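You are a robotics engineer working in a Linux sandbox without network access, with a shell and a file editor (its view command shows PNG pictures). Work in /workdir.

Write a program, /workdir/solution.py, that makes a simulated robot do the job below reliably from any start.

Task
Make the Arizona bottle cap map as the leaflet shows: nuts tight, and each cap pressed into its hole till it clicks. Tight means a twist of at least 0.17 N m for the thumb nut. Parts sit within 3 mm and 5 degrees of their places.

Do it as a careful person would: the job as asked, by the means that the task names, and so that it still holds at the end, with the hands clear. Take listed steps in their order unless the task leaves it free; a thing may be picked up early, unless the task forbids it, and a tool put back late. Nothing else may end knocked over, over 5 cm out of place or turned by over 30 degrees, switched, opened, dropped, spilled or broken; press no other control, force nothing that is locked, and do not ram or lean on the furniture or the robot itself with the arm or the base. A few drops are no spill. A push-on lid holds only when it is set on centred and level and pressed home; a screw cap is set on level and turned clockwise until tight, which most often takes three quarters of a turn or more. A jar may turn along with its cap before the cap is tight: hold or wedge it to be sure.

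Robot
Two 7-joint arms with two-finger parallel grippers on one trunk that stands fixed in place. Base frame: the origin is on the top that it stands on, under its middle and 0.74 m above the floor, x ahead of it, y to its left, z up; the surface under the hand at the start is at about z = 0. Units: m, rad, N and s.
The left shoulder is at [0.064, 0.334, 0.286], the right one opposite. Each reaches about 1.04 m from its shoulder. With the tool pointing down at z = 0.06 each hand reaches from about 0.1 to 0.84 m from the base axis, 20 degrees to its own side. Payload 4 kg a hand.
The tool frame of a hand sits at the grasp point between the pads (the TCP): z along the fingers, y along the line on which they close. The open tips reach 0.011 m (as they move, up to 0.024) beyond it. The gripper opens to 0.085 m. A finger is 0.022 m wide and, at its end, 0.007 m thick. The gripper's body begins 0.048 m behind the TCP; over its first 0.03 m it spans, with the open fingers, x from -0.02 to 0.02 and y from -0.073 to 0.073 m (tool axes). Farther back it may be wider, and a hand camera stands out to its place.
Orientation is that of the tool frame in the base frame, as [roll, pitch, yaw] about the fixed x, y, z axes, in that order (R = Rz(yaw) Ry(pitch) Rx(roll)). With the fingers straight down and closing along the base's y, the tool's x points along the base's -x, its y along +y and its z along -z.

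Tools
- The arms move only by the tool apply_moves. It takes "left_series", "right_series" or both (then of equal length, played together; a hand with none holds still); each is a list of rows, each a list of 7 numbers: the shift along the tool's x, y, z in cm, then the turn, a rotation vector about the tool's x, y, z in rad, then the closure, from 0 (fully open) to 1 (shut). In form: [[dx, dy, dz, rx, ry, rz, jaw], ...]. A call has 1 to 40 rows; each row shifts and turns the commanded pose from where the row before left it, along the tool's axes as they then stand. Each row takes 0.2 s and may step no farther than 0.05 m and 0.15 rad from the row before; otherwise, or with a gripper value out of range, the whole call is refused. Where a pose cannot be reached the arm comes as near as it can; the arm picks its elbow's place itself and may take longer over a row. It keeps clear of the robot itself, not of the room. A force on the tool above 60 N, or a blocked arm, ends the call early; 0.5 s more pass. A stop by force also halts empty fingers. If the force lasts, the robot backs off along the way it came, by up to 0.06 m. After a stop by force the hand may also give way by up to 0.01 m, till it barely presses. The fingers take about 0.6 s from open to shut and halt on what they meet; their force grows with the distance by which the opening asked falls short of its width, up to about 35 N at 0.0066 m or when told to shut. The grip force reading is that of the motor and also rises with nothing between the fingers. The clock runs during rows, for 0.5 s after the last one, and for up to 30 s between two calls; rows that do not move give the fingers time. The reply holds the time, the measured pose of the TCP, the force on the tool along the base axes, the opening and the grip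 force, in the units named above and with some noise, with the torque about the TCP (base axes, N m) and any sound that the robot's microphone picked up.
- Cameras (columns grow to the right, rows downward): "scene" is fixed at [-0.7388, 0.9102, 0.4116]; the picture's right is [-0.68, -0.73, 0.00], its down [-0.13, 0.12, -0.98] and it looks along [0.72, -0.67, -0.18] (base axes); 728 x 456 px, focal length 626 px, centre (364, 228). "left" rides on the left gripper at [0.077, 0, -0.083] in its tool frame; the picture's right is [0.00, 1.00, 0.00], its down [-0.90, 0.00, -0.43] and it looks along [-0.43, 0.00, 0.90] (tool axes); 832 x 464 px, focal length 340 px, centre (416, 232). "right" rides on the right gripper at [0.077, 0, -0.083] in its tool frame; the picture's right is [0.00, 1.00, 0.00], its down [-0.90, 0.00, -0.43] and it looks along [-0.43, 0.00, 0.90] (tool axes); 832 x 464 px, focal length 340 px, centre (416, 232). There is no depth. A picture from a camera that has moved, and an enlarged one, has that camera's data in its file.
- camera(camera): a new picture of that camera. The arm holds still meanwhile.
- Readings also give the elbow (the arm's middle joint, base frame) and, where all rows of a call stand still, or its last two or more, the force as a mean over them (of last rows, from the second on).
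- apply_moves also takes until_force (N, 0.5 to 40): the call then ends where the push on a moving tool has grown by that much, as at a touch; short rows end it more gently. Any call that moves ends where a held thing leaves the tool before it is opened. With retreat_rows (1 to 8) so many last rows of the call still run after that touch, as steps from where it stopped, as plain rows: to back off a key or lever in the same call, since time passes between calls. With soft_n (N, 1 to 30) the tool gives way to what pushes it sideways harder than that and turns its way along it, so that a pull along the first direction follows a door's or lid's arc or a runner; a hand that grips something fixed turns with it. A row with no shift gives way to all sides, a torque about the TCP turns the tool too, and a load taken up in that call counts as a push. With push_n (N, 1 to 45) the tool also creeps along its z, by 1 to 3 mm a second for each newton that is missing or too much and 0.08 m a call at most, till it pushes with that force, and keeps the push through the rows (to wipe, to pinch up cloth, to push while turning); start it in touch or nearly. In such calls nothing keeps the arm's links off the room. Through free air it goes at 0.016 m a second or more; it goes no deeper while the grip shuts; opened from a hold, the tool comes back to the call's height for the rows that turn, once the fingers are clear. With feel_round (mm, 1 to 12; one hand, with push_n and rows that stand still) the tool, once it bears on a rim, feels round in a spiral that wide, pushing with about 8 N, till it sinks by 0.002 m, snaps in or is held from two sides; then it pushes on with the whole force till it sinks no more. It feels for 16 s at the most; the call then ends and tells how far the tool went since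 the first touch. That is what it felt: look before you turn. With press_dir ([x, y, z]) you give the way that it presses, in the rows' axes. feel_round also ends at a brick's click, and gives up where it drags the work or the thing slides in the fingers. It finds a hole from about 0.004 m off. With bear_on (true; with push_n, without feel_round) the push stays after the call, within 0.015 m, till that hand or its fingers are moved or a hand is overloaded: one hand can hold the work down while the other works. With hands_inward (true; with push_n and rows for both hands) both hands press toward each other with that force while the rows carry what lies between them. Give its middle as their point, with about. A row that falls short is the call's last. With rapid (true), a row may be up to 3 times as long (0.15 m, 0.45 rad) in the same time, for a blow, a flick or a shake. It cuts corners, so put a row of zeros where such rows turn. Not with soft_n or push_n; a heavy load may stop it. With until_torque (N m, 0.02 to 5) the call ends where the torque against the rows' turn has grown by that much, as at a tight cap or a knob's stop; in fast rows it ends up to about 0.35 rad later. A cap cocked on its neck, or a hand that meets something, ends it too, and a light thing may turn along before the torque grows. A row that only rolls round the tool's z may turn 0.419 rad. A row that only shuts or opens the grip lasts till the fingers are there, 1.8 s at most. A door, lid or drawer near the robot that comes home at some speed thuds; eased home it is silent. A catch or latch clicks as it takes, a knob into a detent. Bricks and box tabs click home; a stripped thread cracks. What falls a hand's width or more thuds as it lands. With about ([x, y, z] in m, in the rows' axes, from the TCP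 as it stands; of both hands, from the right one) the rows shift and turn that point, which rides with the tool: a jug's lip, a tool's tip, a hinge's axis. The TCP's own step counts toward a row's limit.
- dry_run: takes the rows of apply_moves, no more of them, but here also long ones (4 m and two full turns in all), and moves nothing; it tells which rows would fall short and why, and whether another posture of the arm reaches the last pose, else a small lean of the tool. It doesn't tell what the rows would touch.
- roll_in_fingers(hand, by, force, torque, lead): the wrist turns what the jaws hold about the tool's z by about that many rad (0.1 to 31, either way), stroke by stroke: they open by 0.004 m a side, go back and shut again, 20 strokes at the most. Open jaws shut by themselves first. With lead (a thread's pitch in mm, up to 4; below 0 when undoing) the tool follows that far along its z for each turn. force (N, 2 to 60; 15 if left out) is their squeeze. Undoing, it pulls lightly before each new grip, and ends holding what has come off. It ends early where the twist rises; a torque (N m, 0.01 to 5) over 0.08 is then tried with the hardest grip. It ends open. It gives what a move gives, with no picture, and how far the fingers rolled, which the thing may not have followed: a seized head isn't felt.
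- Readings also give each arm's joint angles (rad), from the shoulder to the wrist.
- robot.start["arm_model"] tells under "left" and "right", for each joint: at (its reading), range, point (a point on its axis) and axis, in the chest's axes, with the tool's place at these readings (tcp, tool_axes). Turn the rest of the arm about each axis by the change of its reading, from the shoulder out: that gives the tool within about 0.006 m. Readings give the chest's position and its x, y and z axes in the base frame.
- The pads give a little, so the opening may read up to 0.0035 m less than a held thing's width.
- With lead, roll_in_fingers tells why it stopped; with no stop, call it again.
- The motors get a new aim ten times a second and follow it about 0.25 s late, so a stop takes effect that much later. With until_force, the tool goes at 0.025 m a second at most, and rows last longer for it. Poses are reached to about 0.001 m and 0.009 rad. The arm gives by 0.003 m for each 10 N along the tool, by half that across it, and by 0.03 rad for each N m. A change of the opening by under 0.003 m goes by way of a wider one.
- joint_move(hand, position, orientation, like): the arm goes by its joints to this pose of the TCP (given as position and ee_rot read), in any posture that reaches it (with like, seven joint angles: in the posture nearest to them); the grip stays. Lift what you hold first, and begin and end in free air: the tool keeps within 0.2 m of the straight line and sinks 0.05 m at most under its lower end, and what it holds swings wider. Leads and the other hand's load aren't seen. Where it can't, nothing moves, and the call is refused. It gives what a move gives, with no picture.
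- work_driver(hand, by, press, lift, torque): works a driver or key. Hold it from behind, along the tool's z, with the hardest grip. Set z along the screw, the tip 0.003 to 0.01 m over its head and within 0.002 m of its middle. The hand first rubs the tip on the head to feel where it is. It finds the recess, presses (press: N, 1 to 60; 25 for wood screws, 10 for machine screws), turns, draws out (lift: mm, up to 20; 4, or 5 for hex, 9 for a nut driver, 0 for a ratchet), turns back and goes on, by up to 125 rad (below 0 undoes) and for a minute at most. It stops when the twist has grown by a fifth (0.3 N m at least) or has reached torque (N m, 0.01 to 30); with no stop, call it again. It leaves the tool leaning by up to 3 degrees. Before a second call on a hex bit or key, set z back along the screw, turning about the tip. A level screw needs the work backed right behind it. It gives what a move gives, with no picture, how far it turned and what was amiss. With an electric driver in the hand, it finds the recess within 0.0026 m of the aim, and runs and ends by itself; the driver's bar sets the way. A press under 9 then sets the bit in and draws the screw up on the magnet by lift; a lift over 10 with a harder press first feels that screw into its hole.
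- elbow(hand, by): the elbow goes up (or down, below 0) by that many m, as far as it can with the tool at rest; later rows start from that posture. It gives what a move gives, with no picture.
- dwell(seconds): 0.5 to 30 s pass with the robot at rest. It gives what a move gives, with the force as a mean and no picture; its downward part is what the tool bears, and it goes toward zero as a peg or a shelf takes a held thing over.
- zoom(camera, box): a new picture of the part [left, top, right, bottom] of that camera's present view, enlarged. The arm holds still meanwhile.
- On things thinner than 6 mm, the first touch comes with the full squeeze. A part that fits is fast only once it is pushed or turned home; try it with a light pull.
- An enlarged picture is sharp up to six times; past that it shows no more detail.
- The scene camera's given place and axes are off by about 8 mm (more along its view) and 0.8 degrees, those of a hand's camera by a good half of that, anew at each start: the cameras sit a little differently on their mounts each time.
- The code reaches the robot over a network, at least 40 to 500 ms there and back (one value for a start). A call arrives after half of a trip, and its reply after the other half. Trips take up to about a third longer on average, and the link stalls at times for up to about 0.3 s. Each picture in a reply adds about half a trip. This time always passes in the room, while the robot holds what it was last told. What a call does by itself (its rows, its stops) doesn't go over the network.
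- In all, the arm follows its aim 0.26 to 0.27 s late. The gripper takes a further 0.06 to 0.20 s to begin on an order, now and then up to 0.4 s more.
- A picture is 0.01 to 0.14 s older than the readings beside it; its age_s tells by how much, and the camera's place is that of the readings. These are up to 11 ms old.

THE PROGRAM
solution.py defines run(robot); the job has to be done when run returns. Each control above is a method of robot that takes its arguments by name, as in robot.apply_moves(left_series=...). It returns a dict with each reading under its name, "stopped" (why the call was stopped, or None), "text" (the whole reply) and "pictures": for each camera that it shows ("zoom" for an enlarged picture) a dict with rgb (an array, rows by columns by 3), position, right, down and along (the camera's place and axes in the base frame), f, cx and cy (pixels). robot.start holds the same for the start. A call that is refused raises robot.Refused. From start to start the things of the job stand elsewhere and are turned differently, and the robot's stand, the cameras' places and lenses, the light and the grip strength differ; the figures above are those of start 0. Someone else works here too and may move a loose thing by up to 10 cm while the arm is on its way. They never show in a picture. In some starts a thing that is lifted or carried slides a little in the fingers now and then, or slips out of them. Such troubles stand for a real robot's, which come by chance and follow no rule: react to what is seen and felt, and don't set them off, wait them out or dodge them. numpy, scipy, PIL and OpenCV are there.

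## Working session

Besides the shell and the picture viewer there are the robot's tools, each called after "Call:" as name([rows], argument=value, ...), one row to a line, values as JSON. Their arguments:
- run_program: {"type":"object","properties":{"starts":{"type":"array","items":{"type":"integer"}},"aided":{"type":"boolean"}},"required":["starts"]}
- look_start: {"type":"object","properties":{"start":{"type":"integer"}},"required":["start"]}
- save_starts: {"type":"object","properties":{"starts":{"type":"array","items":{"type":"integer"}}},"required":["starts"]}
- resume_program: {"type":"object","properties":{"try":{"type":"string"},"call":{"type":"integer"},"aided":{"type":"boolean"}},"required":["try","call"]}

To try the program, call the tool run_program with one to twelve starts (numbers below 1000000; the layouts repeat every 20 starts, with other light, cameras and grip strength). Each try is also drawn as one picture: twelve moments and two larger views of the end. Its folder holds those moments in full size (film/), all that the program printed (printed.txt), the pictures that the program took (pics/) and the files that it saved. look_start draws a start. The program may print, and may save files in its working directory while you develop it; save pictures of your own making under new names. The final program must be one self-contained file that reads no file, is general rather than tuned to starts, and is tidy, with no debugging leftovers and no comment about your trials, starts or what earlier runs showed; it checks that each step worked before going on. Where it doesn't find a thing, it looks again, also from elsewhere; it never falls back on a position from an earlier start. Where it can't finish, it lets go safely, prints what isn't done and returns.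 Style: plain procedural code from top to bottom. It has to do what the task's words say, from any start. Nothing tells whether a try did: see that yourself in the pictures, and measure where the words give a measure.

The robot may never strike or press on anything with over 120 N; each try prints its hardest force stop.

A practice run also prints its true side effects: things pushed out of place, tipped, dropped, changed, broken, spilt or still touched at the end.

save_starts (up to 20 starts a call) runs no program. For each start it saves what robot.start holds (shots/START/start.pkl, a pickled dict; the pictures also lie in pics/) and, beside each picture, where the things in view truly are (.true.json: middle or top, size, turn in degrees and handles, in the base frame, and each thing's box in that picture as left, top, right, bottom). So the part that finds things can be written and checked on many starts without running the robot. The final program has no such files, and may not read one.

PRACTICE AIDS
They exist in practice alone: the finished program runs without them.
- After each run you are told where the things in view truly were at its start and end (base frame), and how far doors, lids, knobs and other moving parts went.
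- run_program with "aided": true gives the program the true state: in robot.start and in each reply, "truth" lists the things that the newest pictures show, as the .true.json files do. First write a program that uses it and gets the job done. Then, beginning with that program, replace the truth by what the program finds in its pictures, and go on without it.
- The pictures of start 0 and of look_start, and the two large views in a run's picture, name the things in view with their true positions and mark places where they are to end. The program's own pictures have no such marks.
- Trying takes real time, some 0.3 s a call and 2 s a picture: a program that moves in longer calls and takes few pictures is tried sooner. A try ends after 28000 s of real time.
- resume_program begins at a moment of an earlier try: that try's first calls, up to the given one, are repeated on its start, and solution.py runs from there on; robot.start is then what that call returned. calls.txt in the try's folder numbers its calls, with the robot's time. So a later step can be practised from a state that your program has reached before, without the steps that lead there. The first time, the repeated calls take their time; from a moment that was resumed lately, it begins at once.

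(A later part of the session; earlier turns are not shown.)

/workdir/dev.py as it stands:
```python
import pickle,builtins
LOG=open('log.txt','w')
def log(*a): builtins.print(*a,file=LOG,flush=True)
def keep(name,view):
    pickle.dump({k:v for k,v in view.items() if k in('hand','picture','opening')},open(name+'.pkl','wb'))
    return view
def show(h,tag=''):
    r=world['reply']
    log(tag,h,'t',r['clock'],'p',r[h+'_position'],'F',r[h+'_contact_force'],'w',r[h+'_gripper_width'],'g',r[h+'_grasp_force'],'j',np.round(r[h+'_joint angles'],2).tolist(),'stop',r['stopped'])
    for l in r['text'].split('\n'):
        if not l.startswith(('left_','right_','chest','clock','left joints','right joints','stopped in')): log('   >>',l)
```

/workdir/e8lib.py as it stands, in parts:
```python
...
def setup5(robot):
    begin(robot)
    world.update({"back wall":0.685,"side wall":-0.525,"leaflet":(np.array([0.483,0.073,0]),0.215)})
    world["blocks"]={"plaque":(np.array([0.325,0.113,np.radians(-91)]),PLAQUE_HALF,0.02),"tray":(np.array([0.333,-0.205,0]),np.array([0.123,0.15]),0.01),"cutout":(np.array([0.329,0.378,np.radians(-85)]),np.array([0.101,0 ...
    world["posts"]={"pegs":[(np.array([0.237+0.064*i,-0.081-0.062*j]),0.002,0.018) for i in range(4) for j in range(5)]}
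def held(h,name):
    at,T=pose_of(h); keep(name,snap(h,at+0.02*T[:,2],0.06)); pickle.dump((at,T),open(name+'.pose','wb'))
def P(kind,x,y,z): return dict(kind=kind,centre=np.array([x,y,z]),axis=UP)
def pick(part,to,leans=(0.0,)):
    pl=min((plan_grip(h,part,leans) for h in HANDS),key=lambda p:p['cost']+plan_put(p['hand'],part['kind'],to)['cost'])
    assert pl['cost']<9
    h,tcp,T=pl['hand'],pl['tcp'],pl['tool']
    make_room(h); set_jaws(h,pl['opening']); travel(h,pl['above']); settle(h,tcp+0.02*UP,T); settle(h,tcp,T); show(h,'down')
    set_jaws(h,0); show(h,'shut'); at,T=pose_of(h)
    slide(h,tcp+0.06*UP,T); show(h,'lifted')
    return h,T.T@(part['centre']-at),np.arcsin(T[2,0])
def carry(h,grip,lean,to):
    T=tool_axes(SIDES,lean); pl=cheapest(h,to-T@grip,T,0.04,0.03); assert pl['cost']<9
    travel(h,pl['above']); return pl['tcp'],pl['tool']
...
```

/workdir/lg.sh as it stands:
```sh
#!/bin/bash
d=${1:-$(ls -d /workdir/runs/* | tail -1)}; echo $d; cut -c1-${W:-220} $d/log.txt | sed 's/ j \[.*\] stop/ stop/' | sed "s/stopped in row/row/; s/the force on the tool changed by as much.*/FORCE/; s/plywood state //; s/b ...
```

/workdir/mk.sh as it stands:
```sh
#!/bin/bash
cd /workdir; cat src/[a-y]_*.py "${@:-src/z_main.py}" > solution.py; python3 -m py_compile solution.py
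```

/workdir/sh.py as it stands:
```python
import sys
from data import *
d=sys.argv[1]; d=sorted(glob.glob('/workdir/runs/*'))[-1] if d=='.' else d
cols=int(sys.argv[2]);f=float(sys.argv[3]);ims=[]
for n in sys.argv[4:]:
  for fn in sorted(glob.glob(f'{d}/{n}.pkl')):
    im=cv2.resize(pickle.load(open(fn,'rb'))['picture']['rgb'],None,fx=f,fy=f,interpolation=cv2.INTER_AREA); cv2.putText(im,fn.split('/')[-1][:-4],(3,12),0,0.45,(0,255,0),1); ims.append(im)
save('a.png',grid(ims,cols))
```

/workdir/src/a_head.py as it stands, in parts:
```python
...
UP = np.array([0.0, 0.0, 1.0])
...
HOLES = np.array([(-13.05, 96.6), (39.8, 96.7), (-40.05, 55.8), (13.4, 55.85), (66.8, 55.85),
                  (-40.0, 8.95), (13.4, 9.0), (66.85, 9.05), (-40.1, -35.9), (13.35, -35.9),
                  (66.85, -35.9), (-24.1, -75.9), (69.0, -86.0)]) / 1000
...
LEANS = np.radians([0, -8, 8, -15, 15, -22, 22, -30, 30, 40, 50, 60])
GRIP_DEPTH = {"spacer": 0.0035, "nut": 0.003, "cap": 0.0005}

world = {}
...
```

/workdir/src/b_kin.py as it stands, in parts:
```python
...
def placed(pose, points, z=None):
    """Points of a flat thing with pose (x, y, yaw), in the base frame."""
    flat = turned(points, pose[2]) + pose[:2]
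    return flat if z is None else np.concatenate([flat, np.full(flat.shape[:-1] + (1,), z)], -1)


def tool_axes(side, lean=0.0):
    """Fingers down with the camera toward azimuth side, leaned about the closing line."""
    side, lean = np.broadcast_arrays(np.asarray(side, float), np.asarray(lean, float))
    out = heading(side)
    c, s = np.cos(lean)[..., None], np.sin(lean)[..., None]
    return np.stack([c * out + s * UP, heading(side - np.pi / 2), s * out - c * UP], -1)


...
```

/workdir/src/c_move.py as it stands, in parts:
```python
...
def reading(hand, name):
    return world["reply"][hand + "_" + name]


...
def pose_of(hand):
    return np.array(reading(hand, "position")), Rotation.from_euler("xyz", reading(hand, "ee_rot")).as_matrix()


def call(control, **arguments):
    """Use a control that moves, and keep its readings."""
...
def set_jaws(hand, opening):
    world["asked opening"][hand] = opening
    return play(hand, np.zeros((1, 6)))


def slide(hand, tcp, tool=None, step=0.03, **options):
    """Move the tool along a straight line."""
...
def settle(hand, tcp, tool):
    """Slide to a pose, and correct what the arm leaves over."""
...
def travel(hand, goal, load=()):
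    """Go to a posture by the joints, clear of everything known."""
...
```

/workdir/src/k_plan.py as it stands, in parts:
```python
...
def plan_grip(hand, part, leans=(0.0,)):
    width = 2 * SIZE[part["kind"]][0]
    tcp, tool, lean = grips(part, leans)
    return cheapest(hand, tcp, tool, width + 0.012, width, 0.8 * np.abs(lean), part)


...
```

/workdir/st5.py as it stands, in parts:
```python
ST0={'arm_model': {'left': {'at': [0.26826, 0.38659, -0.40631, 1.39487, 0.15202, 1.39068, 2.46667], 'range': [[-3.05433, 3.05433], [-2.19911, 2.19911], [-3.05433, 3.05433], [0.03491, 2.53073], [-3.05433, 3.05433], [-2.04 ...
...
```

```bash
cd /workdir && W=170 ./lg.sh
```

```text
/workdir/runs/020_start5
== z 0.0195 w 0.026
grip left t 467.8 p [0.3009, -0.0813, 0.0438] F [-0.3, 1.0, -0.1] w 0.0278 g 2.0
lift left t 468.7 p [0.3009, -0.0813, 0.0497] F [0.9, -0.5, -0.7] w 0.0262 g 0.2
truth [([0.301, -0.081, 0.021], -2.0, 0)]
dwell left t 481.6 p [0.3008, -0.0811, 0.0495] F [-0.4, 0.5, 0.3] w 0.0262 g 0.1
truth [([0.301, -0.081, 0.021], -2.0, 0)]
== z 0.0195 w 0.0245
grip left t 492.8 p [0.3644, -0.0808, 0.0444] F [0.2, 0.4, 0.9] w 0.027 g 4.7
lift left t 494.0 p [0.3653, -0.0815, 0.0478] F [1.0, -0.4, 0.2] w 0.0245 g 0.0 stop row 1 (left hand): the held t
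truth [([0.364, -0.081, 0.021], 6.0, 0)]
== z 0.0195 w 0.022
grip left t 503.9 p [0.4298, -0.0811, 0.0447] F [-0.6, -0.2, 2.4] w 0.0268 g 10.1
lift left t 504.8 p [0.4284, -0.0812, 0.0485] F [1.0, 0.2, 0.6] w 0.0268 g 9.2
truth [([0.428, -0.082, 0.025], -2.0, 0)]
dwell left t 517.7 p [0.4287, -0.0812, 0.0489] F [-0.3, 0.5, 0.2] w 0.0268 g 9.4
truth [([0.428, -0.082, 0.025], -2.0, 0)]
== z 0.021 w 0.025
grip left t 529.2 p [0.4285, -0.1432, 0.0459] F [-0.1, 0.1, 0.8] w 0.0264 g 2.1
lift left t 530.1 p [0.4296, -0.1426, 0.0504] F [0.4, -0.7, 0.0] w 0.0252 g 0.1
truth [([0.429, -0.143, 0.021], -1.0, 0)]
dwell left t 543.1 p [0.4295, -0.1426, 0.05] F [0.3, -1.1, -0.6] w 0.0252 g 0.0
truth [([0.429, -0.143, 0.021], -1.0, 0)]
== z 0.021 w 0.022
grip left t 553.2 p [0.3658, -0.1436, 0.0464] F [0.3, -1.2, 2.5] w 0.0258 g 5.9
lift left t 554.4 p [0.3642, -0.1424, 0.048] F [0.3, -0.2, 0.2] w 0.0216 g 0.1 stop row 1 (left hand): the held th
truth [([0.364, -0.143, 0.021], -2.0, 1)]
== z 0.0185 w 0.0245
grip left t 564.6 p [0.3655, -0.2051, 0.043] F [-0.2, 0.8, 2.2] w 0.0285 g 7.6
lift left t 565.9 p [0.3644, -0.2046, 0.0466] F [1.4, -0.7, 0.3] w 0.0246 g 0.6 stop row 1 (left hand): the held 
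truth [([0.364, -0.204, 0.021], -10.0, 0)]
== z 0.0185 w 0.0
grip left t 581.9 p [0.3018, -0.2074, 0.0479] F [-0.6, -0.1, 8.3] w 0.0 g 11.2
lift left t 582.8 p [0.3011, -0.2063, 0.0479] F [0.8, -2.8, 5.3] w 0.0 g 10.6
truth [([0.301, -0.204, 0.021], -10.0, 0)]
dwell left t 595.7 p [0.3007, -0.2061, 0.0479] F [0.2, -2.9, 4.8] w 0.0 g 10.9
truth [([0.301, -0.204, 0.021], -10.0, 0)]
274 600.0 s apply_moves
```

```bash
cd /workdir && python3 sh.py . 2 0.8 g2 g0
```

```text
(no output)
```

View /workdir/v/a.png

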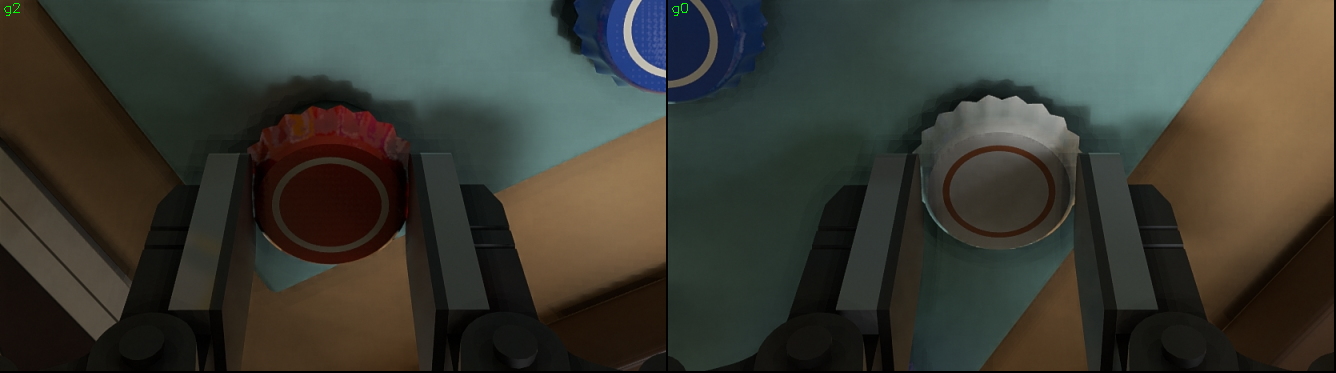

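```bash
cd /workdir && sed -i 's/"cap": 0.0005}/"cap": 0.0055}/' src/a_head.py && cat > e8.py <<'E'
MAP=np.array([0.328,0.1153,np.radians(-91.2)])
def tr(h,at):
    r=world['robot'].camera(camera=h); T=[t for t in r['truth'] if 'cap' in t['name'] and np.hypot(*(np.array(t['centre'][:2])-at[:2]))<0.03]
    log('truth',[(t['centre'],t['yaw'],t.get('tilt'),t['foot_top_z']) for t in T]); return T
def run(robot):
    robot.start=dict(robot.start,pictures=ST0['pictures'])
    setup5(robot); world['blocks']['cutout']=(MAP,np.array([0.101,0.12]),0.038)
    world['asked opening'].update(left=0.04,right=0.03)
    for k,(xy,hole) in enumerate([((0.301,-0.081),6),((0.429,-0.081),5),((0.365,-0.081),9)]):
      try:
        part=P('cap',*xy,0.0212)
        to=placed(MAP,HOLES[hole],0.038+0.0055); log('== to',to)
        h,grip,lean=pick(part,to+0.001*UP)
        top,T=carry(h,grip,lean,to+0.001*UP); top-=0.001*UP
        held(h,'ca%d'%k)
        settle(h,top+0.003*UP,T); show(h,'over')
        slide(h,top-0.004*UP,T,step=0.001,until_force=2); show(h,'on'); held(h,'cai%d'%k);tr(h,to)
        set_jaws(h,0.038); show(h,'open'); slide(h,top+0.012*UP,T); held(h,'car%d'%k);tr(h,to)
        set_jaws(h,0.0 if k<2 else 0.010)
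        for F in (6,12,20,30):
            slide(h,top-0.012*UP,T,step=0.001,until_force=F); show(h,'press%d'%F); log('tip',pose_of(h)[0][2]-0.0241)
            slide(h,top+0.009*UP,T); tr(h,to)
        set_jaws(h,0.04); held(h,'cap%d'%k); slide(h,top+0.06*UP,T)
      except Trouble as e: log(e)
E
./mk.sh dev.py st5.py e8lib.py e8.py
```

```text
(no output)
```

Call:
resume_program(try="017_start5", call=182, aided=true)

```text
start 5: the program ran to its end; ended at 577 s after 94 calls; force stops 1, the hardest at 67 N; side effects: map pegs is still touched; map cap is still touched; picture: runs/021_start5/film.png
truly, at the start (base frame, m): map plaque middle [0.325, 0.113, 0.024], turned -91.0 degrees; plywood state cutout middle [0.329, 0.378, 0.041], turned -85.0 degrees; spacer middle [0.262, -0.401, 0.006], turned -81.0 degrees; spacer middle [0.313, -0.27, 0.016], turned 101.0 degrees; spacer middle [0.586, -0.182, 0.006], turned -130.0 degrees; thumb nut middle [0.253, -0.132, 0.018], turned 137.0 degrees; thumb nut middle [0.153, -0.101, 0.008], turned -142.0 degrees; thumb nut middle [0.522, -0.298, 0.008], turned 142.0 degrees; yellow bottle cap middle [0.429, -0.143, 0.021], turned 0.0 degrees; yellow bottle cap middle [0.365, -0.329, 0.021], turned 0.0 degrees; red bottle cap middle [0.429, -0.081, 0.021], turned 0.0 degrees; yellow bottle cap middle [0.429, -0.205, 0.021], turned 0.0 degrees; red bottle cap middle [0.301, -0.205, 0.021], turned 0.0 degrees; red bottle cap middle [0.365, -0.205, 0.021], turned 0.0 degrees; white bottle cap middle [0.301, -0.081, 0.021], turned 0.0 degrees; red bottle cap middle [0.365, -0.267, 0.021], turned 0.0 degrees
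truly, at the end (base frame, m): map plaque middle [0.323, 0.115, 0.024], turned -91.0 degrees; plywood state cutout middle [0.328, 0.115, 0.035], turned -91.0 degrees; thumb nut middle [0.195, 0.014, 0.061], turned 149.0 degrees; thumb nut middle [0.231, 0.096, 0.045], turned -102.0 degrees; thumb nut middle [0.522, -0.298, 0.008], turned 142.0 degrees; yellow bottle cap middle [0.366, 0.04, 0.064], turned 6.0 degrees; yellow bottle cap middle [0.318, -0.148, 0.036], turned 4.0 degrees; red bottle cap middle [0.338, 0.155, 0.039], turned 57.0 degrees; yellow bottle cap middle [0.371, -0.021, 0.054], turned 5.0 degrees; red bottle cap middle [0.244, -0.032, 0.056], turned 5.0 degrees; red bottle cap middle [0.308, -0.026, 0.055], turned 5.0 degrees; white bottle cap middle [0.233, 0.089, 0.075], turned -2.0 degrees; red bottle cap middle [0.313, -0.087, 0.046], turned 4.0 degrees; blue bottle cap middle [0.301, 0.034, 0.065], turned 5.0 degrees; blue bottle cap middle [0.381, -0.143, 0.035], turned 4.0 degrees; blue bottle cap middle [0.376, -0.082, 0.045], turned 4.0 degrees
```

```bash
cd /workdir && W=200 ./lg.sh; python3 sh.py . 3 0.6 'cai?' 'car?' 'cap?'
```

```text
/workdir/runs/021_start5
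== to [0.3367174  0.10171446 0.0435    ]
down left t 469.1 p [0.3015, -0.0812, 0.0401] F [-0.8, -1.2, -0.1] w 0.0431 g 0.0
shut left t 470.4 p [0.3017, -0.0814, 0.0422] F [0.1, 1.1, 4.9] w 0.0279 g 21.0
lifted left t 471.4 p [0.3021, -0.0817, 0.0638] F [0.7, -1.5, 2.7] w 0.0001 g 16.9 stop row 2 (left hand): the held thing left the tool; the com
over left t 477.4 p [0.3376, 0.1017, 0.0679] F [0.1, -1.1, -0.6] w 0.0001 g 17.1
on left t 479.7 p [0.3369, 0.102, 0.0611] F [-0.2, 0.3, -0.2] w 0.0001 g 16.9
truth []
open left t 481.5 p [0.337, 0.1019, 0.0612] F [-0.6, 0.1, -0.4] w 0.038 g 0.1
truth []
press6 left t 489.7 p [0.3375, 0.1015, 0.0524] F [-0.3, 0.1, 0.9] w 0.0 g 16.9
tip 0.028300000000000002
truth []
press12 left t 495.8 p [0.3374, 0.1019, 0.052] F [-0.1, 0.4, 0.0] w 0.0 g 16.4
tip 0.027899999999999998
truth []
press20 left t 502.1 p [0.3381, 0.1014, 0.0519] F [-1.1, 0.0, 2.1] w 0.0 g 16.1
tip 0.027800000000000002
truth []
press30 left t 507.9 p [0.337, 0.1016, 0.0527] F [-0.1, 0.0, -0.4] w 0.0 g 16.9
tip 0.028599999999999997
truth []
== to [0.33778573 0.15510379 0.0435    ]
down left t 521.8 p [0.4288, -0.0813, 0.0393] F [0.3, -0.5, -0.7] w 0.043 g 0.0
shut left t 522.9 p [0.4286, -0.0808, 0.0392] F [-0.5, -0.1, 0.3] w 0.0297 g 21.1
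lifted left t 524.0 p [0.4284, -0.079, 0.0991] F [0.9, 0.2, 0.0] w 0.0297 g 20.8
over left t 531.2 p [0.3382, 0.155, 0.0649] F [0.0, -0.2, -0.4] w 0.0297 g 20.3
on left t 533.1 p [0.337, 0.1553, 0.0616] F [-0.9, 0.5, 1.0] w 0.0297 g 20.2 stop row 6 (left hand): FORCE
truth [([0.338, 0.155, 0.045], 62.0, 6, [0.04, 0.051])]
open left t 534.7 p [0.3371, 0.1552, 0.0616] F [0.1, -0.6, -0.3] w 0.038 g 0.1
truth [([0.338, 0.156, 0.04], 57.0, 0, [0.037, 0.043])]
press6 left t 540.4 p [0.3376, 0.1552, 0.0668] F [-0.7, -0.3, 1.3] w 0.0 g 11.7 stop row 11 (left hand): FORCE
tip 0.0427
truth [([0.338, 0.156, 0.04], 57.0, 0, [0.037, 0.043])]
press12 left t 544.3 p [0.338, 0.1545, 0.0657] F [0.0, 0.3, 0.0] w 0.0 g 10.8 stop row 10 (left hand): FORCE
   >> heard: snap
tip 0.0416
truth [([0.338, 0.155, 0.039], 57.0, 0, [0.036, 0.042])]
press20 left t 549.1 p [0.3367, 0.1551, 0.0656] F [-0.2, -0.2, 2.2] w 0.0 g 11.1 stop row 15 (left hand): the force on the tool changed by as muc
tip 0.04150000000000001
truth [([0.338, 0.155, 0.039], 57.0, 0, [0.036, 0.042])]
press30 left t 554.5 p [0.3373, 0.155, 0.0656] F [0.0, 0.5, 2.6] w 0.0 g 10.2 stop row 18 (left hand): FORCE
tip 0.04150000000000001
truth [([0.338, 0.155, 0.039], 57.0, 0, [0.036, 0.042])]
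== to [0.29182829 0.10270476 0.0435    ]
down left t 569.9 p [0.3656, -0.0805, 0.0392] F [0.0, -0.4, 1.0] w 0.0431 g 0.1
shut left t 571.0 p [0.3655, -0.0802, 0.0389] F [0.0, -0.6, 0.0] w 0.0256 g 21.0
lifted left t 572.3 p [0.3643, -0.0803, 0.0993] F [-1.0, -0.3, -4.8] w 0.0256 g 20.9
the left hand met something
276 577.2 s apply_moves
```

View /workdir/v/a.png

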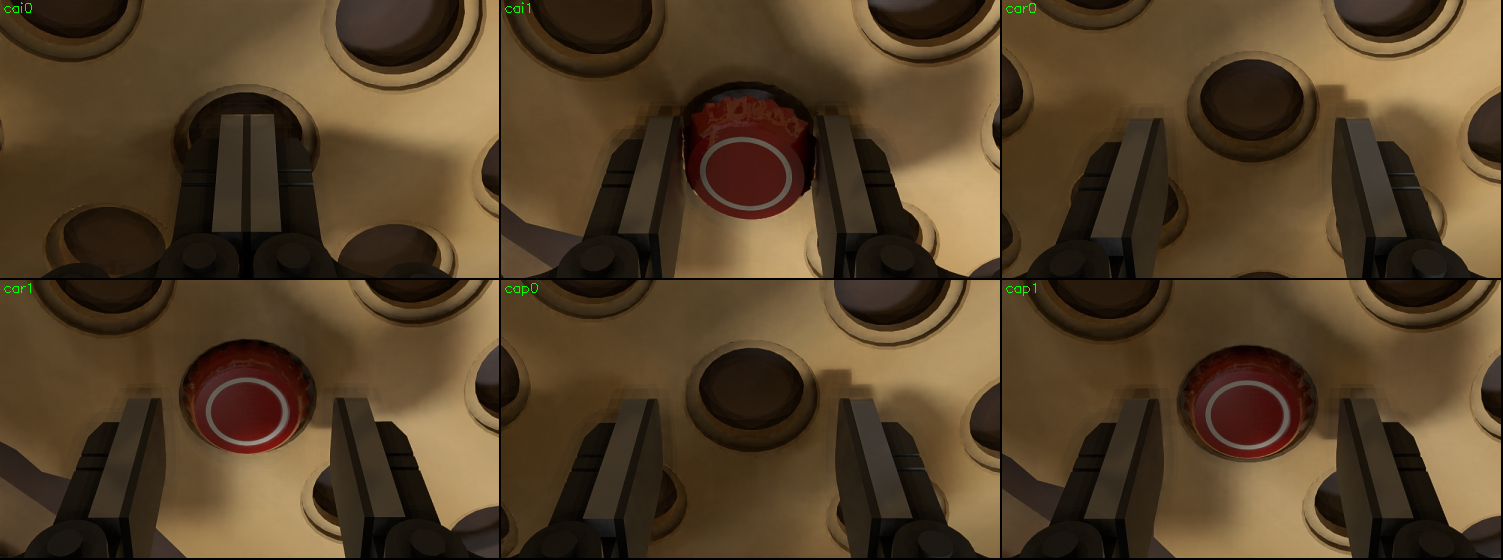

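```bash
cd /workdir
cat > e8.py <<'E'
MAP=np.array([0.328,0.1153,np.radians(-91.2)])
def tr(h,at,rad=0.03):
    r=world['robot'].camera(camera=h); T=[t for t in r['truth'] if 'cap' in t['name'] and np.hypot(*(np.array(t['centre'][:2])-at[:2]))<rad]
    return T[0] if T else None
def brief(h): return 'z%.4f Fz%.1f w%.4f g%.1f'%(pose_of(h)[0][2],reading(h,'contact_force')[2],reading(h,'gripper_width'),reading(h,'grasp_force'))
def run(robot):
    robot.start=dict(robot.start,pictures=ST0['pictures'])
    setup5(robot); world['blocks']['cutout']=(MAP,np.array([0.101,0.12]),0.038)
    world['asked opening'].update(left=0.04,right=0.03)
    h='left'
    part=P('cap',0.365,-0.143,0.0212); pl=plan_grip(h,part); T=pl['tool']; set_jaws(h,0.042); travel(h,pl['above'])
    c=np.array([0.365,-0.143]); rng=np.random.default_rng(0)
    for z in (0.0145,0.0155,0.0163):
      for w in (0.029,0.0275,0.026,0.024):
        T2=Rotation.from_rotvec(UP*rng.uniform(-.3,.3)).as_matrix()@T
        tcp=np.array([*c,z+0.0234]); settle(h,tcp+0.015*UP,T2); settle(h,tcp,T2); z0=pose_of(h)[0][2]-0.0234
        set_jaws(h,w); a=brief(h)
        slide(h,tcp+0.012*UP,T2); call('dwell',seconds=3); t=tr(h,c)
        log('peg z%.4f (%.4f) w%.4f:'%(z,z0,w),a,'|',brief(h),'over tips %.4f'%(t['centre'][2]-0.0032-pose_of(h)[0][2]+0.0234),'tilt',t['tilt'])
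        slide(h,tcp,T2,step=0.002,until_force=2); set_jaws(h,0.042); c=np.array(tr(h,c)['centre'][:2])
    tcp=np.array([*c,0.0155+0.0234]); settle(h,tcp,T); set_jaws(h,0.027); slide(h,tcp+0.05*UP,T)
    c=np.array([0.16,-0.06]); slide(h,np.array([*c,0.09]),T); slide(h,np.array([*c,0.03]),T); slide(h,np.array([*c,0.02]),T,step=0.001,until_force=2); set_jaws(h,0.042)
    slide(h,np.array([*c,0.04]),T); t=tr(h,c); log(t); c=np.array(t['centre'][:2])
    for z in (-0.001,0.0003,0.0012,0.0025):
      for w in (0.027,0.025,0.023,0.021,0.019):
        T2=Rotation.from_rotvec(UP*rng.uniform(-.3,.3)).as_matrix()@T
        tcp=np.array([*c,z+0.0237]); settle(h,tcp+0.015*UP,T2); slide(h,tcp,T2); slide(h,tcp,T2); z0=pose_of(h)[0][2]-0.0237
        set_jaws(h,w); a=brief(h)
        slide(h,tcp+0.008*UP,T2); call('dwell',seconds=3); t=tr(h,c)
        log('flat z%.4f (%.4f) w%.4f:'%(z,z0,w),a,'|',brief(h),'bottom %.4f'%(t['centre'][2]-0.0032),'tilt',t['tilt'],'yaw',t['yaw']-np.degrees(np.arctan2(T2[1,1],T2[0,1])).round())
        if t['centre'][2]>0.005: slide(h,tcp+0.002*UP,T2)
        set_jaws(h,0.042); c=np.array(tr(h,c)['centre'][:2])
E
./mk.sh dev.py st5.py e8lib.py e8.py
```

```text
(no output)
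```

Call:
resume_program(try="017_start5", call=182, aided=true)

```text
start 5: the program ran to its end; ended at 937 s after 420 calls; force stops 0; side effects: none; picture: runs/022_start5/film.png
truly, at the start (base frame, m): map plaque middle [0.325, 0.113, 0.024], turned -91.0 degrees; plywood state cutout middle [0.329, 0.378, 0.041], turned -85.0 degrees; spacer middle [0.262, -0.401, 0.006], turned -81.0 degrees; spacer middle [0.313, -0.27, 0.016], turned 101.0 degrees; spacer middle [0.586, -0.182, 0.006], turned -130.0 degrees; thumb nut middle [0.253, -0.132, 0.018], turned 137.0 degrees; thumb nut middle [0.153, -0.101, 0.008], turned -142.0 degrees; thumb nut middle [0.522, -0.298, 0.008], turned 142.0 degrees; yellow bottle cap middle [0.429, -0.143, 0.021], turned 0.0 degrees; yellow bottle cap middle [0.365, -0.329, 0.021], turned 0.0 degrees; red bottle cap middle [0.429, -0.081, 0.021], turned 0.0 degrees; yellow bottle cap middle [0.429, -0.205, 0.021], turned 0.0 degrees; red bottle cap middle [0.301, -0.205, 0.021], turned 0.0 degrees; red bottle cap middle [0.365, -0.205, 0.021], turned 0.0 degrees; white bottle cap middle [0.301, -0.081, 0.021], turned 0.0 degrees; red bottle cap middle [0.365, -0.267, 0.021], turned 0.0 degrees
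truly, at the end (base frame, m): map plaque middle [0.323, 0.115, 0.024], turned -91.0 degrees; plywood state cutout middle [0.328, 0.115, 0.035], turned -91.0 degrees; thumb nut middle [0.257, -0.152, 0.018], turned 142.0 degrees; thumb nut middle [0.522, -0.298, 0.008], turned 142.0 degrees; yellow bottle cap middle [0.429, -0.143, 0.021], turned 0.0 degrees; yellow bottle cap middle [0.365, -0.329, 0.021], turned 0.0 degrees; red bottle cap middle [0.429, -0.081, 0.021], turned 0.0 degrees; yellow bottle cap middle [0.429, -0.205, 0.021], turned 0.0 degrees; red bottle cap middle [0.301, -0.205, 0.021], turned 0.0 degrees; red bottle cap middle [0.365, -0.205, 0.021], turned 0.0 degrees; white bottle cap middle [0.301, -0.081, 0.021], turned 0.0 degrees; red bottle cap middle [0.365, -0.267, 0.021], turned 0.0 degrees; blue bottle cap middle [0.165, -0.065, 0.003], turned 1.0 degrees; blue bottle cap middle [0.429, -0.329, 0.021], turned 0.0 degrees; blue bottle cap middle [0.429, -0.267, 0.021], turned 0.0 degrees; blue bottle cap middle [0.365, -0.081, 0.021], turned 0.0 degrees
```

```bash
cd /workdir && W=200 ./lg.sh
```

```text
/workdir/runs/022_start5
peg z0.0145 (0.0143) w0.0290: z0.0377 Fz0.7 w0.0304 g2.5 | z0.0505 Fz0.0 w0.0304 g2.1 over tips 0.0037 tilt 0
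peg z0.0145 (0.0143) w0.0275: z0.0376 Fz0.8 w0.0282 g0.4 | z0.0494 Fz-0.5 w0.0282 g0.4 over tips 0.0088 tilt 25
peg z0.0145 (0.0146) w0.0260: z0.0383 Fz-0.5 w0.0315 g10.2 | z0.0494 Fz0.6 w0.0315 g10.1 over tips 0.0048 tilt 7
peg z0.0145 (0.0138) w0.0240: z0.0372 Fz0.3 w0.0319 g16.5 | z0.0502 Fz0.1 w0.0319 g16.4 over tips 0.0040 tilt 1
peg z0.0155 (0.0153) w0.0290: z0.0385 Fz0.8 w0.0314 g3.1 | z0.0514 Fz-0.3 w0.0314 g3.8 over tips 0.0028 tilt 1
peg z0.0155 (0.0157) w0.0275: z0.0390 Fz0.3 w0.0317 g8.5 | z0.0508 Fz-0.6 w0.0317 g7.6 over tips 0.0024 tilt 0
peg z0.0155 (0.0153) w0.0260: z0.0387 Fz-0.6 w0.0306 g8.5 | z0.0509 Fz-0.8 w0.0306 g7.5 over tips 0.0033 tilt 1
peg z0.0155 (0.0155) w0.0240: z0.0391 Fz0.6 w0.0271 g6.5 | z0.0511 Fz-0.3 w0.0271 g7.2 over tips 0.0061 tilt 25
peg z0.0163 (0.0163) w0.0290: z0.0398 Fz-0.2 w0.0314 g3.5 | z0.0521 Fz-0.2 w0.0292 g0.0 over tips -0.0109 tilt 0
peg z0.0163 (0.0162) w0.0275: z0.0405 Fz0.9 w0.0306 g5.2 | z0.0509 Fz0.2 w0.0272 g0.2 over tips -0.0097 tilt 0
peg z0.0163 (0.0170) w0.0260: z0.0407 Fz2.4 w0.0297 g7.7 | z0.0508 Fz0.1 w0.0287 g6.2 over tips 0.0004 tilt 9
peg z0.0163 (0.0164) w0.0240: z0.0392 Fz-0.9 w0.0278 g8.2 | z0.0517 Fz0.7 w0.0278 g7.7 over tips 0.0065 tilt 24
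{'name': 'blue cap', 'centre': [0.161, -0.061, 0.003], 'size': [0.032, 0.03, 0.006], 'yaw': 13.0, 'tilt': 0, 'foot_top_z': [0.0, 0.006]}
flat z-0.0010 (0.0001) w0.0270: z0.0245 Fz1.9 w0.0285 g2.5 | z0.0292 Fz-0.3 w0.0269 g0.1 bottom -0.0002 tilt 0 yaw -124.0
flat z-0.0010 (-0.0008) w0.0250: z0.0239 Fz3.4 w0.0286 g7.4 | z0.0290 Fz0.1 w0.0265 g2.8 bottom 0.0028 tilt 1 yaw -90.0
flat z-0.0010 (-0.0012) w0.0230: z0.0261 Fz5.8 w0.0274 g7.8 | z0.0290 Fz3.2 w0.0235 g1.1 bottom -0.0002 tilt 0 yaw -125.0
flat z-0.0010 (-0.0003) w0.0210: z0.0286 Fz11.6 w0.0248 g6.9 | z0.0288 Fz7.9 w0.0243 g6.5 bottom -0.0002 tilt 0 yaw -104.0
flat z-0.0010 (-0.0015) w0.0190: z0.0253 Fz7.6 w0.0272 g19.0 | z0.0302 Fz7.4 w0.0179 g1.5 bottom -0.0002 tilt 0 yaw -125.0
flat z0.0003 (0.0005) w0.0270: z0.0249 Fz2.5 w0.0288 g3.7 | z0.0299 Fz-0.2 w0.0267 g0.0 bottom -0.0002 tilt 0 yaw -117.0
flat z0.0003 (0.0006) w0.0250: z0.0249 Fz3.0 w0.0288 g7.0 | z0.0318 Fz0.5 w0.0248 g0.0 bottom -0.0002 tilt 0 yaw -110.0
flat z0.0003 (-0.0002) w0.0230: z0.0260 Fz5.1 w0.0276 g8.9 | z0.0298 Fz0.2 w0.0228 g0.0 bottom -0.0002 tilt 0 yaw -124.0
flat z0.0003 (0.0011) w0.0210: z0.0286 Fz9.8 w0.0242 g6.2 | z0.0301 Fz4.1 w0.0209 g0.6 bottom -0.0002 tilt 0 yaw -113.0
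flat z0.0003 (0.0006) w0.0190: z0.0289 Fz10.0 w0.0232 g7.8 | z0.0304 Fz-0.2 w0.0187 g0.0 bottom -0.0002 tilt 0 yaw -125.0
flat z0.0012 (0.0009) w0.0270: z0.0249 Fz0.3 w0.0292 g4.0 | z0.0322 Fz0.9 w0.0266 g0.0 bottom -0.0002 tilt 0 yaw -143.0
flat z0.0012 (0.0013) w0.0250: z0.0258 Fz3.1 w0.0281 g4.8 | z0.0311 Fz0.7 w0.0247 g0.1 bottom -0.0002 tilt 0 yaw -141.0
flat z0.0012 (0.0014) w0.0230: z0.0269 Fz4.8 w0.0268 g7.2 | z0.0312 Fz-0.2 w0.0268 g7.2 bottom 0.0038 tilt 0 yaw -138.0
flat z0.0012 (0.0020) w0.0210: z0.0286 Fz6.3 w0.0242 g5.3 | z0.0301 Fz0.9 w0.0206 g0.1 bottom -0.0002 tilt 0 yaw -126.0
flat z0.0012 (0.0018) w0.0190: z0.0267 Fz4.5 w0.0275 g18.1 | z0.0308 Fz0.0 w0.0275 g18.3 bottom 0.0038 tilt 0 yaw -147.0
flat z0.0025 (0.0022) w0.0270: z0.0261 Fz0.6 w0.0276 g0.8 | z0.0341 Fz-0.1 w0.0276 g0.7 bottom 0.0078 tilt 0 yaw -148.0
flat z0.0025 (0.0023) w0.0250: z0.0272 Fz3.8 w0.0269 g3.4 | z0.0327 Fz-0.7 w0.0248 g0.1 bottom -0.0002 tilt 0 yaw -135.0
flat z0.0025 (0.0028) w0.0230: z0.0281 Fz4.6 w0.0249 g4.2 | z0.0319 Fz-0.5 w0.0228 g0.0 bottom -0.0002 tilt 0 yaw -128.0
flat z0.0025 (0.0031) w0.0210: z0.0295 Fz4.9 w0.0218 g2.4 | z0.0303 Fz0.2 w0.0208 g0.0 bottom -0.0002 tilt 0 yaw -125.0
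flat z0.0025 (0.0027) w0.0190: z0.0269 Fz0.7 w0.0266 g16.6 | z0.0338 Fz0.3 w0.0266 g16.3 bottom 0.0068 tilt 0 yaw -115.0
602 936.8 s camera
```

```bash
cd /workdir
cat > e8.py <<'E'
MAP=np.array([0.328,0.1153,np.radians(-91.2)])
def tr(h,at,rad=0.03):
    r=world['robot'].camera(camera=h); T=[t for t in r['truth'] if 'cap' in t['name'] and np.hypot(*(np.array(t['centre'][:2])-at[:2]))<rad]
    return T[0] if T else None
def brief(h): return 'tip%.4f Fz%.1f w%.4f g%.1f'%(pose_of(h)[0][2]-0.0238,reading(h,'contact_force')[2],reading(h,'gripper_width'),reading(h,'grasp_force'))
def run(robot):
    robot.start=dict(robot.start,pictures=ST0['pictures'])
    setup5(robot); world['blocks']['cutout']=(MAP,np.array([0.101,0.12]),0.038)
    world['asked opening'].update(left=0.04,right=0.03)
    h='left'
    part=P('cap',0.365,-0.143,0.0212); pl=plan_grip(h,part); T=pl['tool']; set_jaws(h,0.042); travel(h,pl['above'])
    c=np.array([0.365,-0.143]); rng=np.random.default_rng(1)
    tcp=np.array([*c,0.015+0.0234]); settle(h,tcp,T); set_jaws(h,0.027); slide(h,tcp+0.05*UP,T); log(brief(h))
    c=np.array([0.16,-0.06]); slide(h,np.array([*c,0.09]),T); slide(h,np.array([*c,0.03]),T); slide(h,np.array([*c,0.02]),T,step=0.001,until_force=2); set_jaws(h,0.042)
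    slide(h,np.array([*c,0.04]),T); t=tr(h,c); c=np.array(t['centre'][:2])
    for z in (0.0030,0.0040,0.0050):
      for w in (0.0255,0.0235,0.019):
       for rel in (0,9,18,27):
        side=np.radians(t['yaw']+rel); s0=np.arctan2(T[1,0],T[0,0]); side+=np.round((s0-side)/np.radians(36))*np.radians(36)
        T2=tool_axes(side)
        tcp=np.array([*c,z+0.0238]); settle(h,tcp,T2); z0=pose_of(h)[0][2]-0.0238
        set_jaws(h,w); a=brief(h)
        slide(h,tcp+0.012*UP,T2); call('dwell',seconds=1); t=tr(h,c)
        log('z%.4f w%.4f rel%2d:'%(z0,w,rel),a,'|',brief(h)[10:],'HELD' if t['centre'][2]>0.005 else '-',t['tilt'],'rel',(np.degrees(side)-t['yaw']).round()%36)
        if t['centre'][2]>0.005: slide(h,tcp+0.001*UP,T2)
        set_jaws(h,0.042); t=tr(h,c); c=np.array(t['centre'][:2])
E
./mk.sh dev.py st5.py e8lib.py e8.py
```

```text
(no output)
```

Call:
resume_program(try="017_start5", call=182, aided=true)

```text
start 5: the program ran to its end; ended at 807 s after 358 calls; force stops 0; side effects: none; picture: runs/023_start5/film.png
truly, at the start (base frame, m): map plaque middle [0.325, 0.113, 0.024], turned -91.0 degrees; plywood state cutout middle [0.329, 0.378, 0.041], turned -85.0 degrees; spacer middle [0.262, -0.401, 0.006], turned -81.0 degrees; spacer middle [0.313, -0.27, 0.016], turned 101.0 degrees; spacer middle [0.586, -0.182, 0.006], turned -130.0 degrees; thumb nut middle [0.253, -0.132, 0.018], turned 137.0 degrees; thumb nut middle [0.153, -0.101, 0.008], turned -142.0 degrees; thumb nut middle [0.522, -0.298, 0.008], turned 142.0 degrees; yellow bottle cap middle [0.429, -0.143, 0.021], turned 0.0 degrees; yellow bottle cap middle [0.365, -0.329, 0.021], turned 0.0 degrees; red bottle cap middle [0.429, -0.081, 0.021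], turned 0.0 degrees; yellow bottle cap middle [0.429, -0.205, 0.021], turned 0.0 degrees; red bottle cap middle [0.301, -0.205, 0.021], turned 0.0 degrees; red bottle cap middle [0.365, -0.205, 0.021], turned 0.0 degrees; white bottle cap middle [0.301, -0.081, 0.021], turned 0.0 degrees; red bottle cap middle [0.365, -0.267, 0.021], turned 0.0 degrees
truly, at the end (base frame, m): map plaque middle [0.323, 0.115, 0.024], turned -91.0 degrees; plywood state cutout middle [0.328, 0.115, 0.035], turned -91.0 degrees; thumb nut middle [0.257, -0.152, 0.018], turned 142.0 degrees; thumb nut middle [0.522, -0.298, 0.008], turned 142.0 degrees; yellow bottle cap middle [0.429, -0.143, 0.021], turned 0.0 degrees; yellow bottle cap middle [0.365, -0.329, 0.021], turned 0.0 degrees; red bottle cap middle [0.429, -0.081, 0.021], turned 0.0 degrees; yellow bottle cap middle [0.429, -0.205, 0.021], turned 0.0 degrees; red bottle cap middle [0.301, -0.205, 0.021], turned 0.0 degrees; red bottle cap middle [0.365, -0.205, 0.021], turned 0.0 degrees; white bottle cap middle [0.301, -0.081, 0.021], turned 0.0 degrees; red bottle cap middle [0.365, -0.267, 0.021], turned 0.0 degrees; blue bottle cap middle [0.16, -0.063, 0.003], turned 8.0 degrees; blue bottle cap middle [0.429, -0.329, 0.021], turned 0.0 degrees; blue bottle cap middle [0.429, -0.267, 0.021], turned 0.0 degrees; blue bottle cap middle [0.365, -0.081, 0.021], turned 0.0 degrees
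```

```bash
cd /workdir && W=200 ./lg.sh
```

```text
/workdir/runs/023_start5
tip0.0639 Fz-0.8 w0.0310 g6.7
z0.0031 w0.0255 rel 0: tip0.0032 Fz0.2 w0.0255 g1.3 | Fz-0.4 w0.0255 g1.2 HELD 0 rel 35.0
z0.0035 w0.0255 rel 9: tip0.0031 Fz0.1 w0.0271 g2.7 | Fz-0.8 w0.0258 g0.0 - 0 rel 6.0
z0.0026 w0.0255 rel18: tip0.0028 Fz0.8 w0.0274 g2.8 | Fz0.3 w0.0257 g0.1 - 0 rel 19.0
z0.0020 w0.0255 rel27: tip0.0024 Fz0.7 w0.0274 g2.3 | Fz0.2 w0.0254 g0.1 - 0 rel 29.0
z0.0025 w0.0235 rel 0: tip0.0029 Fz0.2 w0.0258 g4.0 | Fz0.0 w0.0258 g4.3 HELD 0 rel 1.0
z0.0029 w0.0235 rel 9: tip0.0032 Fz0.2 w0.0267 g6.5 | Fz-0.3 w0.0234 g0.0 - 0 rel 7.0
z0.0031 w0.0235 rel18: tip0.0034 Fz-0.1 w0.0268 g6.2 | Fz-0.1 w0.0235 g0.1 - 0 rel 18.0
z0.0027 w0.0235 rel27: tip0.0030 Fz0.8 w0.0267 g5.5 | Fz0.0 w0.0267 g5.8 HELD 0 rel 27.0
z0.0029 w0.0190 rel 0: tip0.0060 Fz7.0 w0.0208 g2.8 | Fz-0.7 w0.0194 g0.0 - 0 rel 0.0
z0.0030 w0.0190 rel 9: tip0.0061 Fz6.0 w0.0204 g1.8 | Fz0.4 w0.0191 g0.1 - 0 rel 3.0
z0.0024 w0.0190 rel18: tip0.0064 Fz7.1 w0.0190 g0.0 | Fz0.2 w0.0190 g0.1 - 0 rel 17.0
z0.0022 w0.0190 rel27: tip0.0030 Fz0.8 w0.0270 g16.7 | Fz-0.2 w0.0270 g16.7 HELD 0 rel 28.0
z0.0038 w0.0255 rel 0: tip0.0037 Fz-0.3 w0.0257 g0.1 | Fz0.2 w0.0257 g0.0 - 0 rel 0.0
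z0.0038 w0.0255 rel 9: tip0.0043 Fz1.0 w0.0258 g0.3 | Fz-0.5 w0.0255 g0.0 - 0 rel 8.0
z0.0042 w0.0255 rel18: tip0.0044 Fz0.5 w0.0259 g0.3 | Fz-0.3 w0.0258 g0.0 - 0 rel 18.0
z0.0040 w0.0255 rel27: tip0.0042 Fz1.2 w0.0258 g0.1 | Fz-0.4 w0.0258 g0.0 - 0 rel 27.0
z0.0038 w0.0235 rel 0: tip0.0043 Fz0.7 w0.0244 g1.3 | Fz-0.9 w0.0235 g0.1 - 0 rel 0.0
z0.0043 w0.0235 rel 9: tip0.0060 Fz3.0 w0.0238 g0.0 | Fz-1.0 w0.0238 g0.1 - 0 rel 8.0
z0.0045 w0.0235 rel18: tip0.0049 Fz2.3 w0.0247 g1.8 | Fz0.6 w0.0236 g0.0 - 0 rel 18.0
z0.0045 w0.0235 rel27: tip0.0050 Fz1.4 w0.0245 g1.4 | Fz0.4 w0.0236 g0.1 - 0 rel 28.0
z0.0042 w0.0190 rel 0: tip0.0062 Fz4.7 w0.0184 g1.3 | Fz-0.1 w0.0188 g0.0 - 0 rel 0.0
z0.0044 w0.0190 rel 9: tip0.0064 Fz4.1 w0.0193 g0.8 | Fz0.1 w0.0184 g0.1 - 0 rel 8.0
z0.0036 w0.0190 rel18: tip0.0062 Fz6.5 w0.0193 g1.1 | Fz-0.3 w0.0189 g0.0 - 0 rel 18.0
z0.0040 w0.0190 rel27: tip0.0064 Fz5.8 w0.0192 g1.1 | Fz0.1 w0.0188 g0.0 - 0 rel 27.0
z0.0051 w0.0255 rel 0: tip0.0053 Fz-0.6 w0.0259 g0.1 | Fz0.4 w0.0259 g0.1 - 0 rel 0.0
z0.0054 w0.0255 rel 9: tip0.0053 Fz-0.6 w0.0256 g0.0 | Fz-0.1 w0.0259 g0.0 - 0 rel 9.0
z0.0054 w0.0255 rel18: tip0.0053 Fz0.1 w0.0256 g0.0 | Fz-0.3 w0.0262 g0.1 - 0 rel 18.0
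z0.0046 w0.0255 rel27: tip0.0046 Fz0.4 w0.0258 g0.0 | Fz0.1 w0.0258 g0.0 - 0 rel 27.0
z0.0044 w0.0235 rel 0: tip0.0049 Fz-0.3 w0.0257 g1.9 | Fz-0.2 w0.0237 g0.1 - 0 rel 0.0
z0.0046 w0.0235 rel 9: tip0.0062 Fz2.3 w0.0216 g0.5 | Fz0.4 w0.0231 g0.0 - 0 rel 9.0
z0.0055 w0.0235 rel18: tip0.0059 Fz1.1 w0.0237 g0.4 | Fz-0.5 w0.0232 g0.1 - 0 rel 18.0
z0.0049 w0.0235 rel27: tip0.0053 Fz1.5 w0.0239 g1.0 | Fz-0.5 w0.0234 g0.1 - 0 rel 28.0
z0.0052 w0.0190 rel 0: tip0.0063 Fz3.6 w0.0196 g0.3 | Fz-0.4 w0.0193 g0.1 - 0 rel 0.0
z0.0050 w0.0190 rel 9: tip0.0065 Fz4.1 w0.0192 g0.5 | Fz-0.1 w0.0192 g0.0 - 0 rel 8.0
z0.0043 w0.0190 rel18: tip0.0064 Fz4.9 w0.0198 g0.7 | Fz1.1 w0.0192 g0.0 - 0 rel 18.0
z0.0054 w0.0190 rel27: tip0.0063 Fz2.7 w0.0194 g0.1 | Fz1.4 w0.0194 g0.1 - 0 rel 27.0
540 806.5 s camera
```

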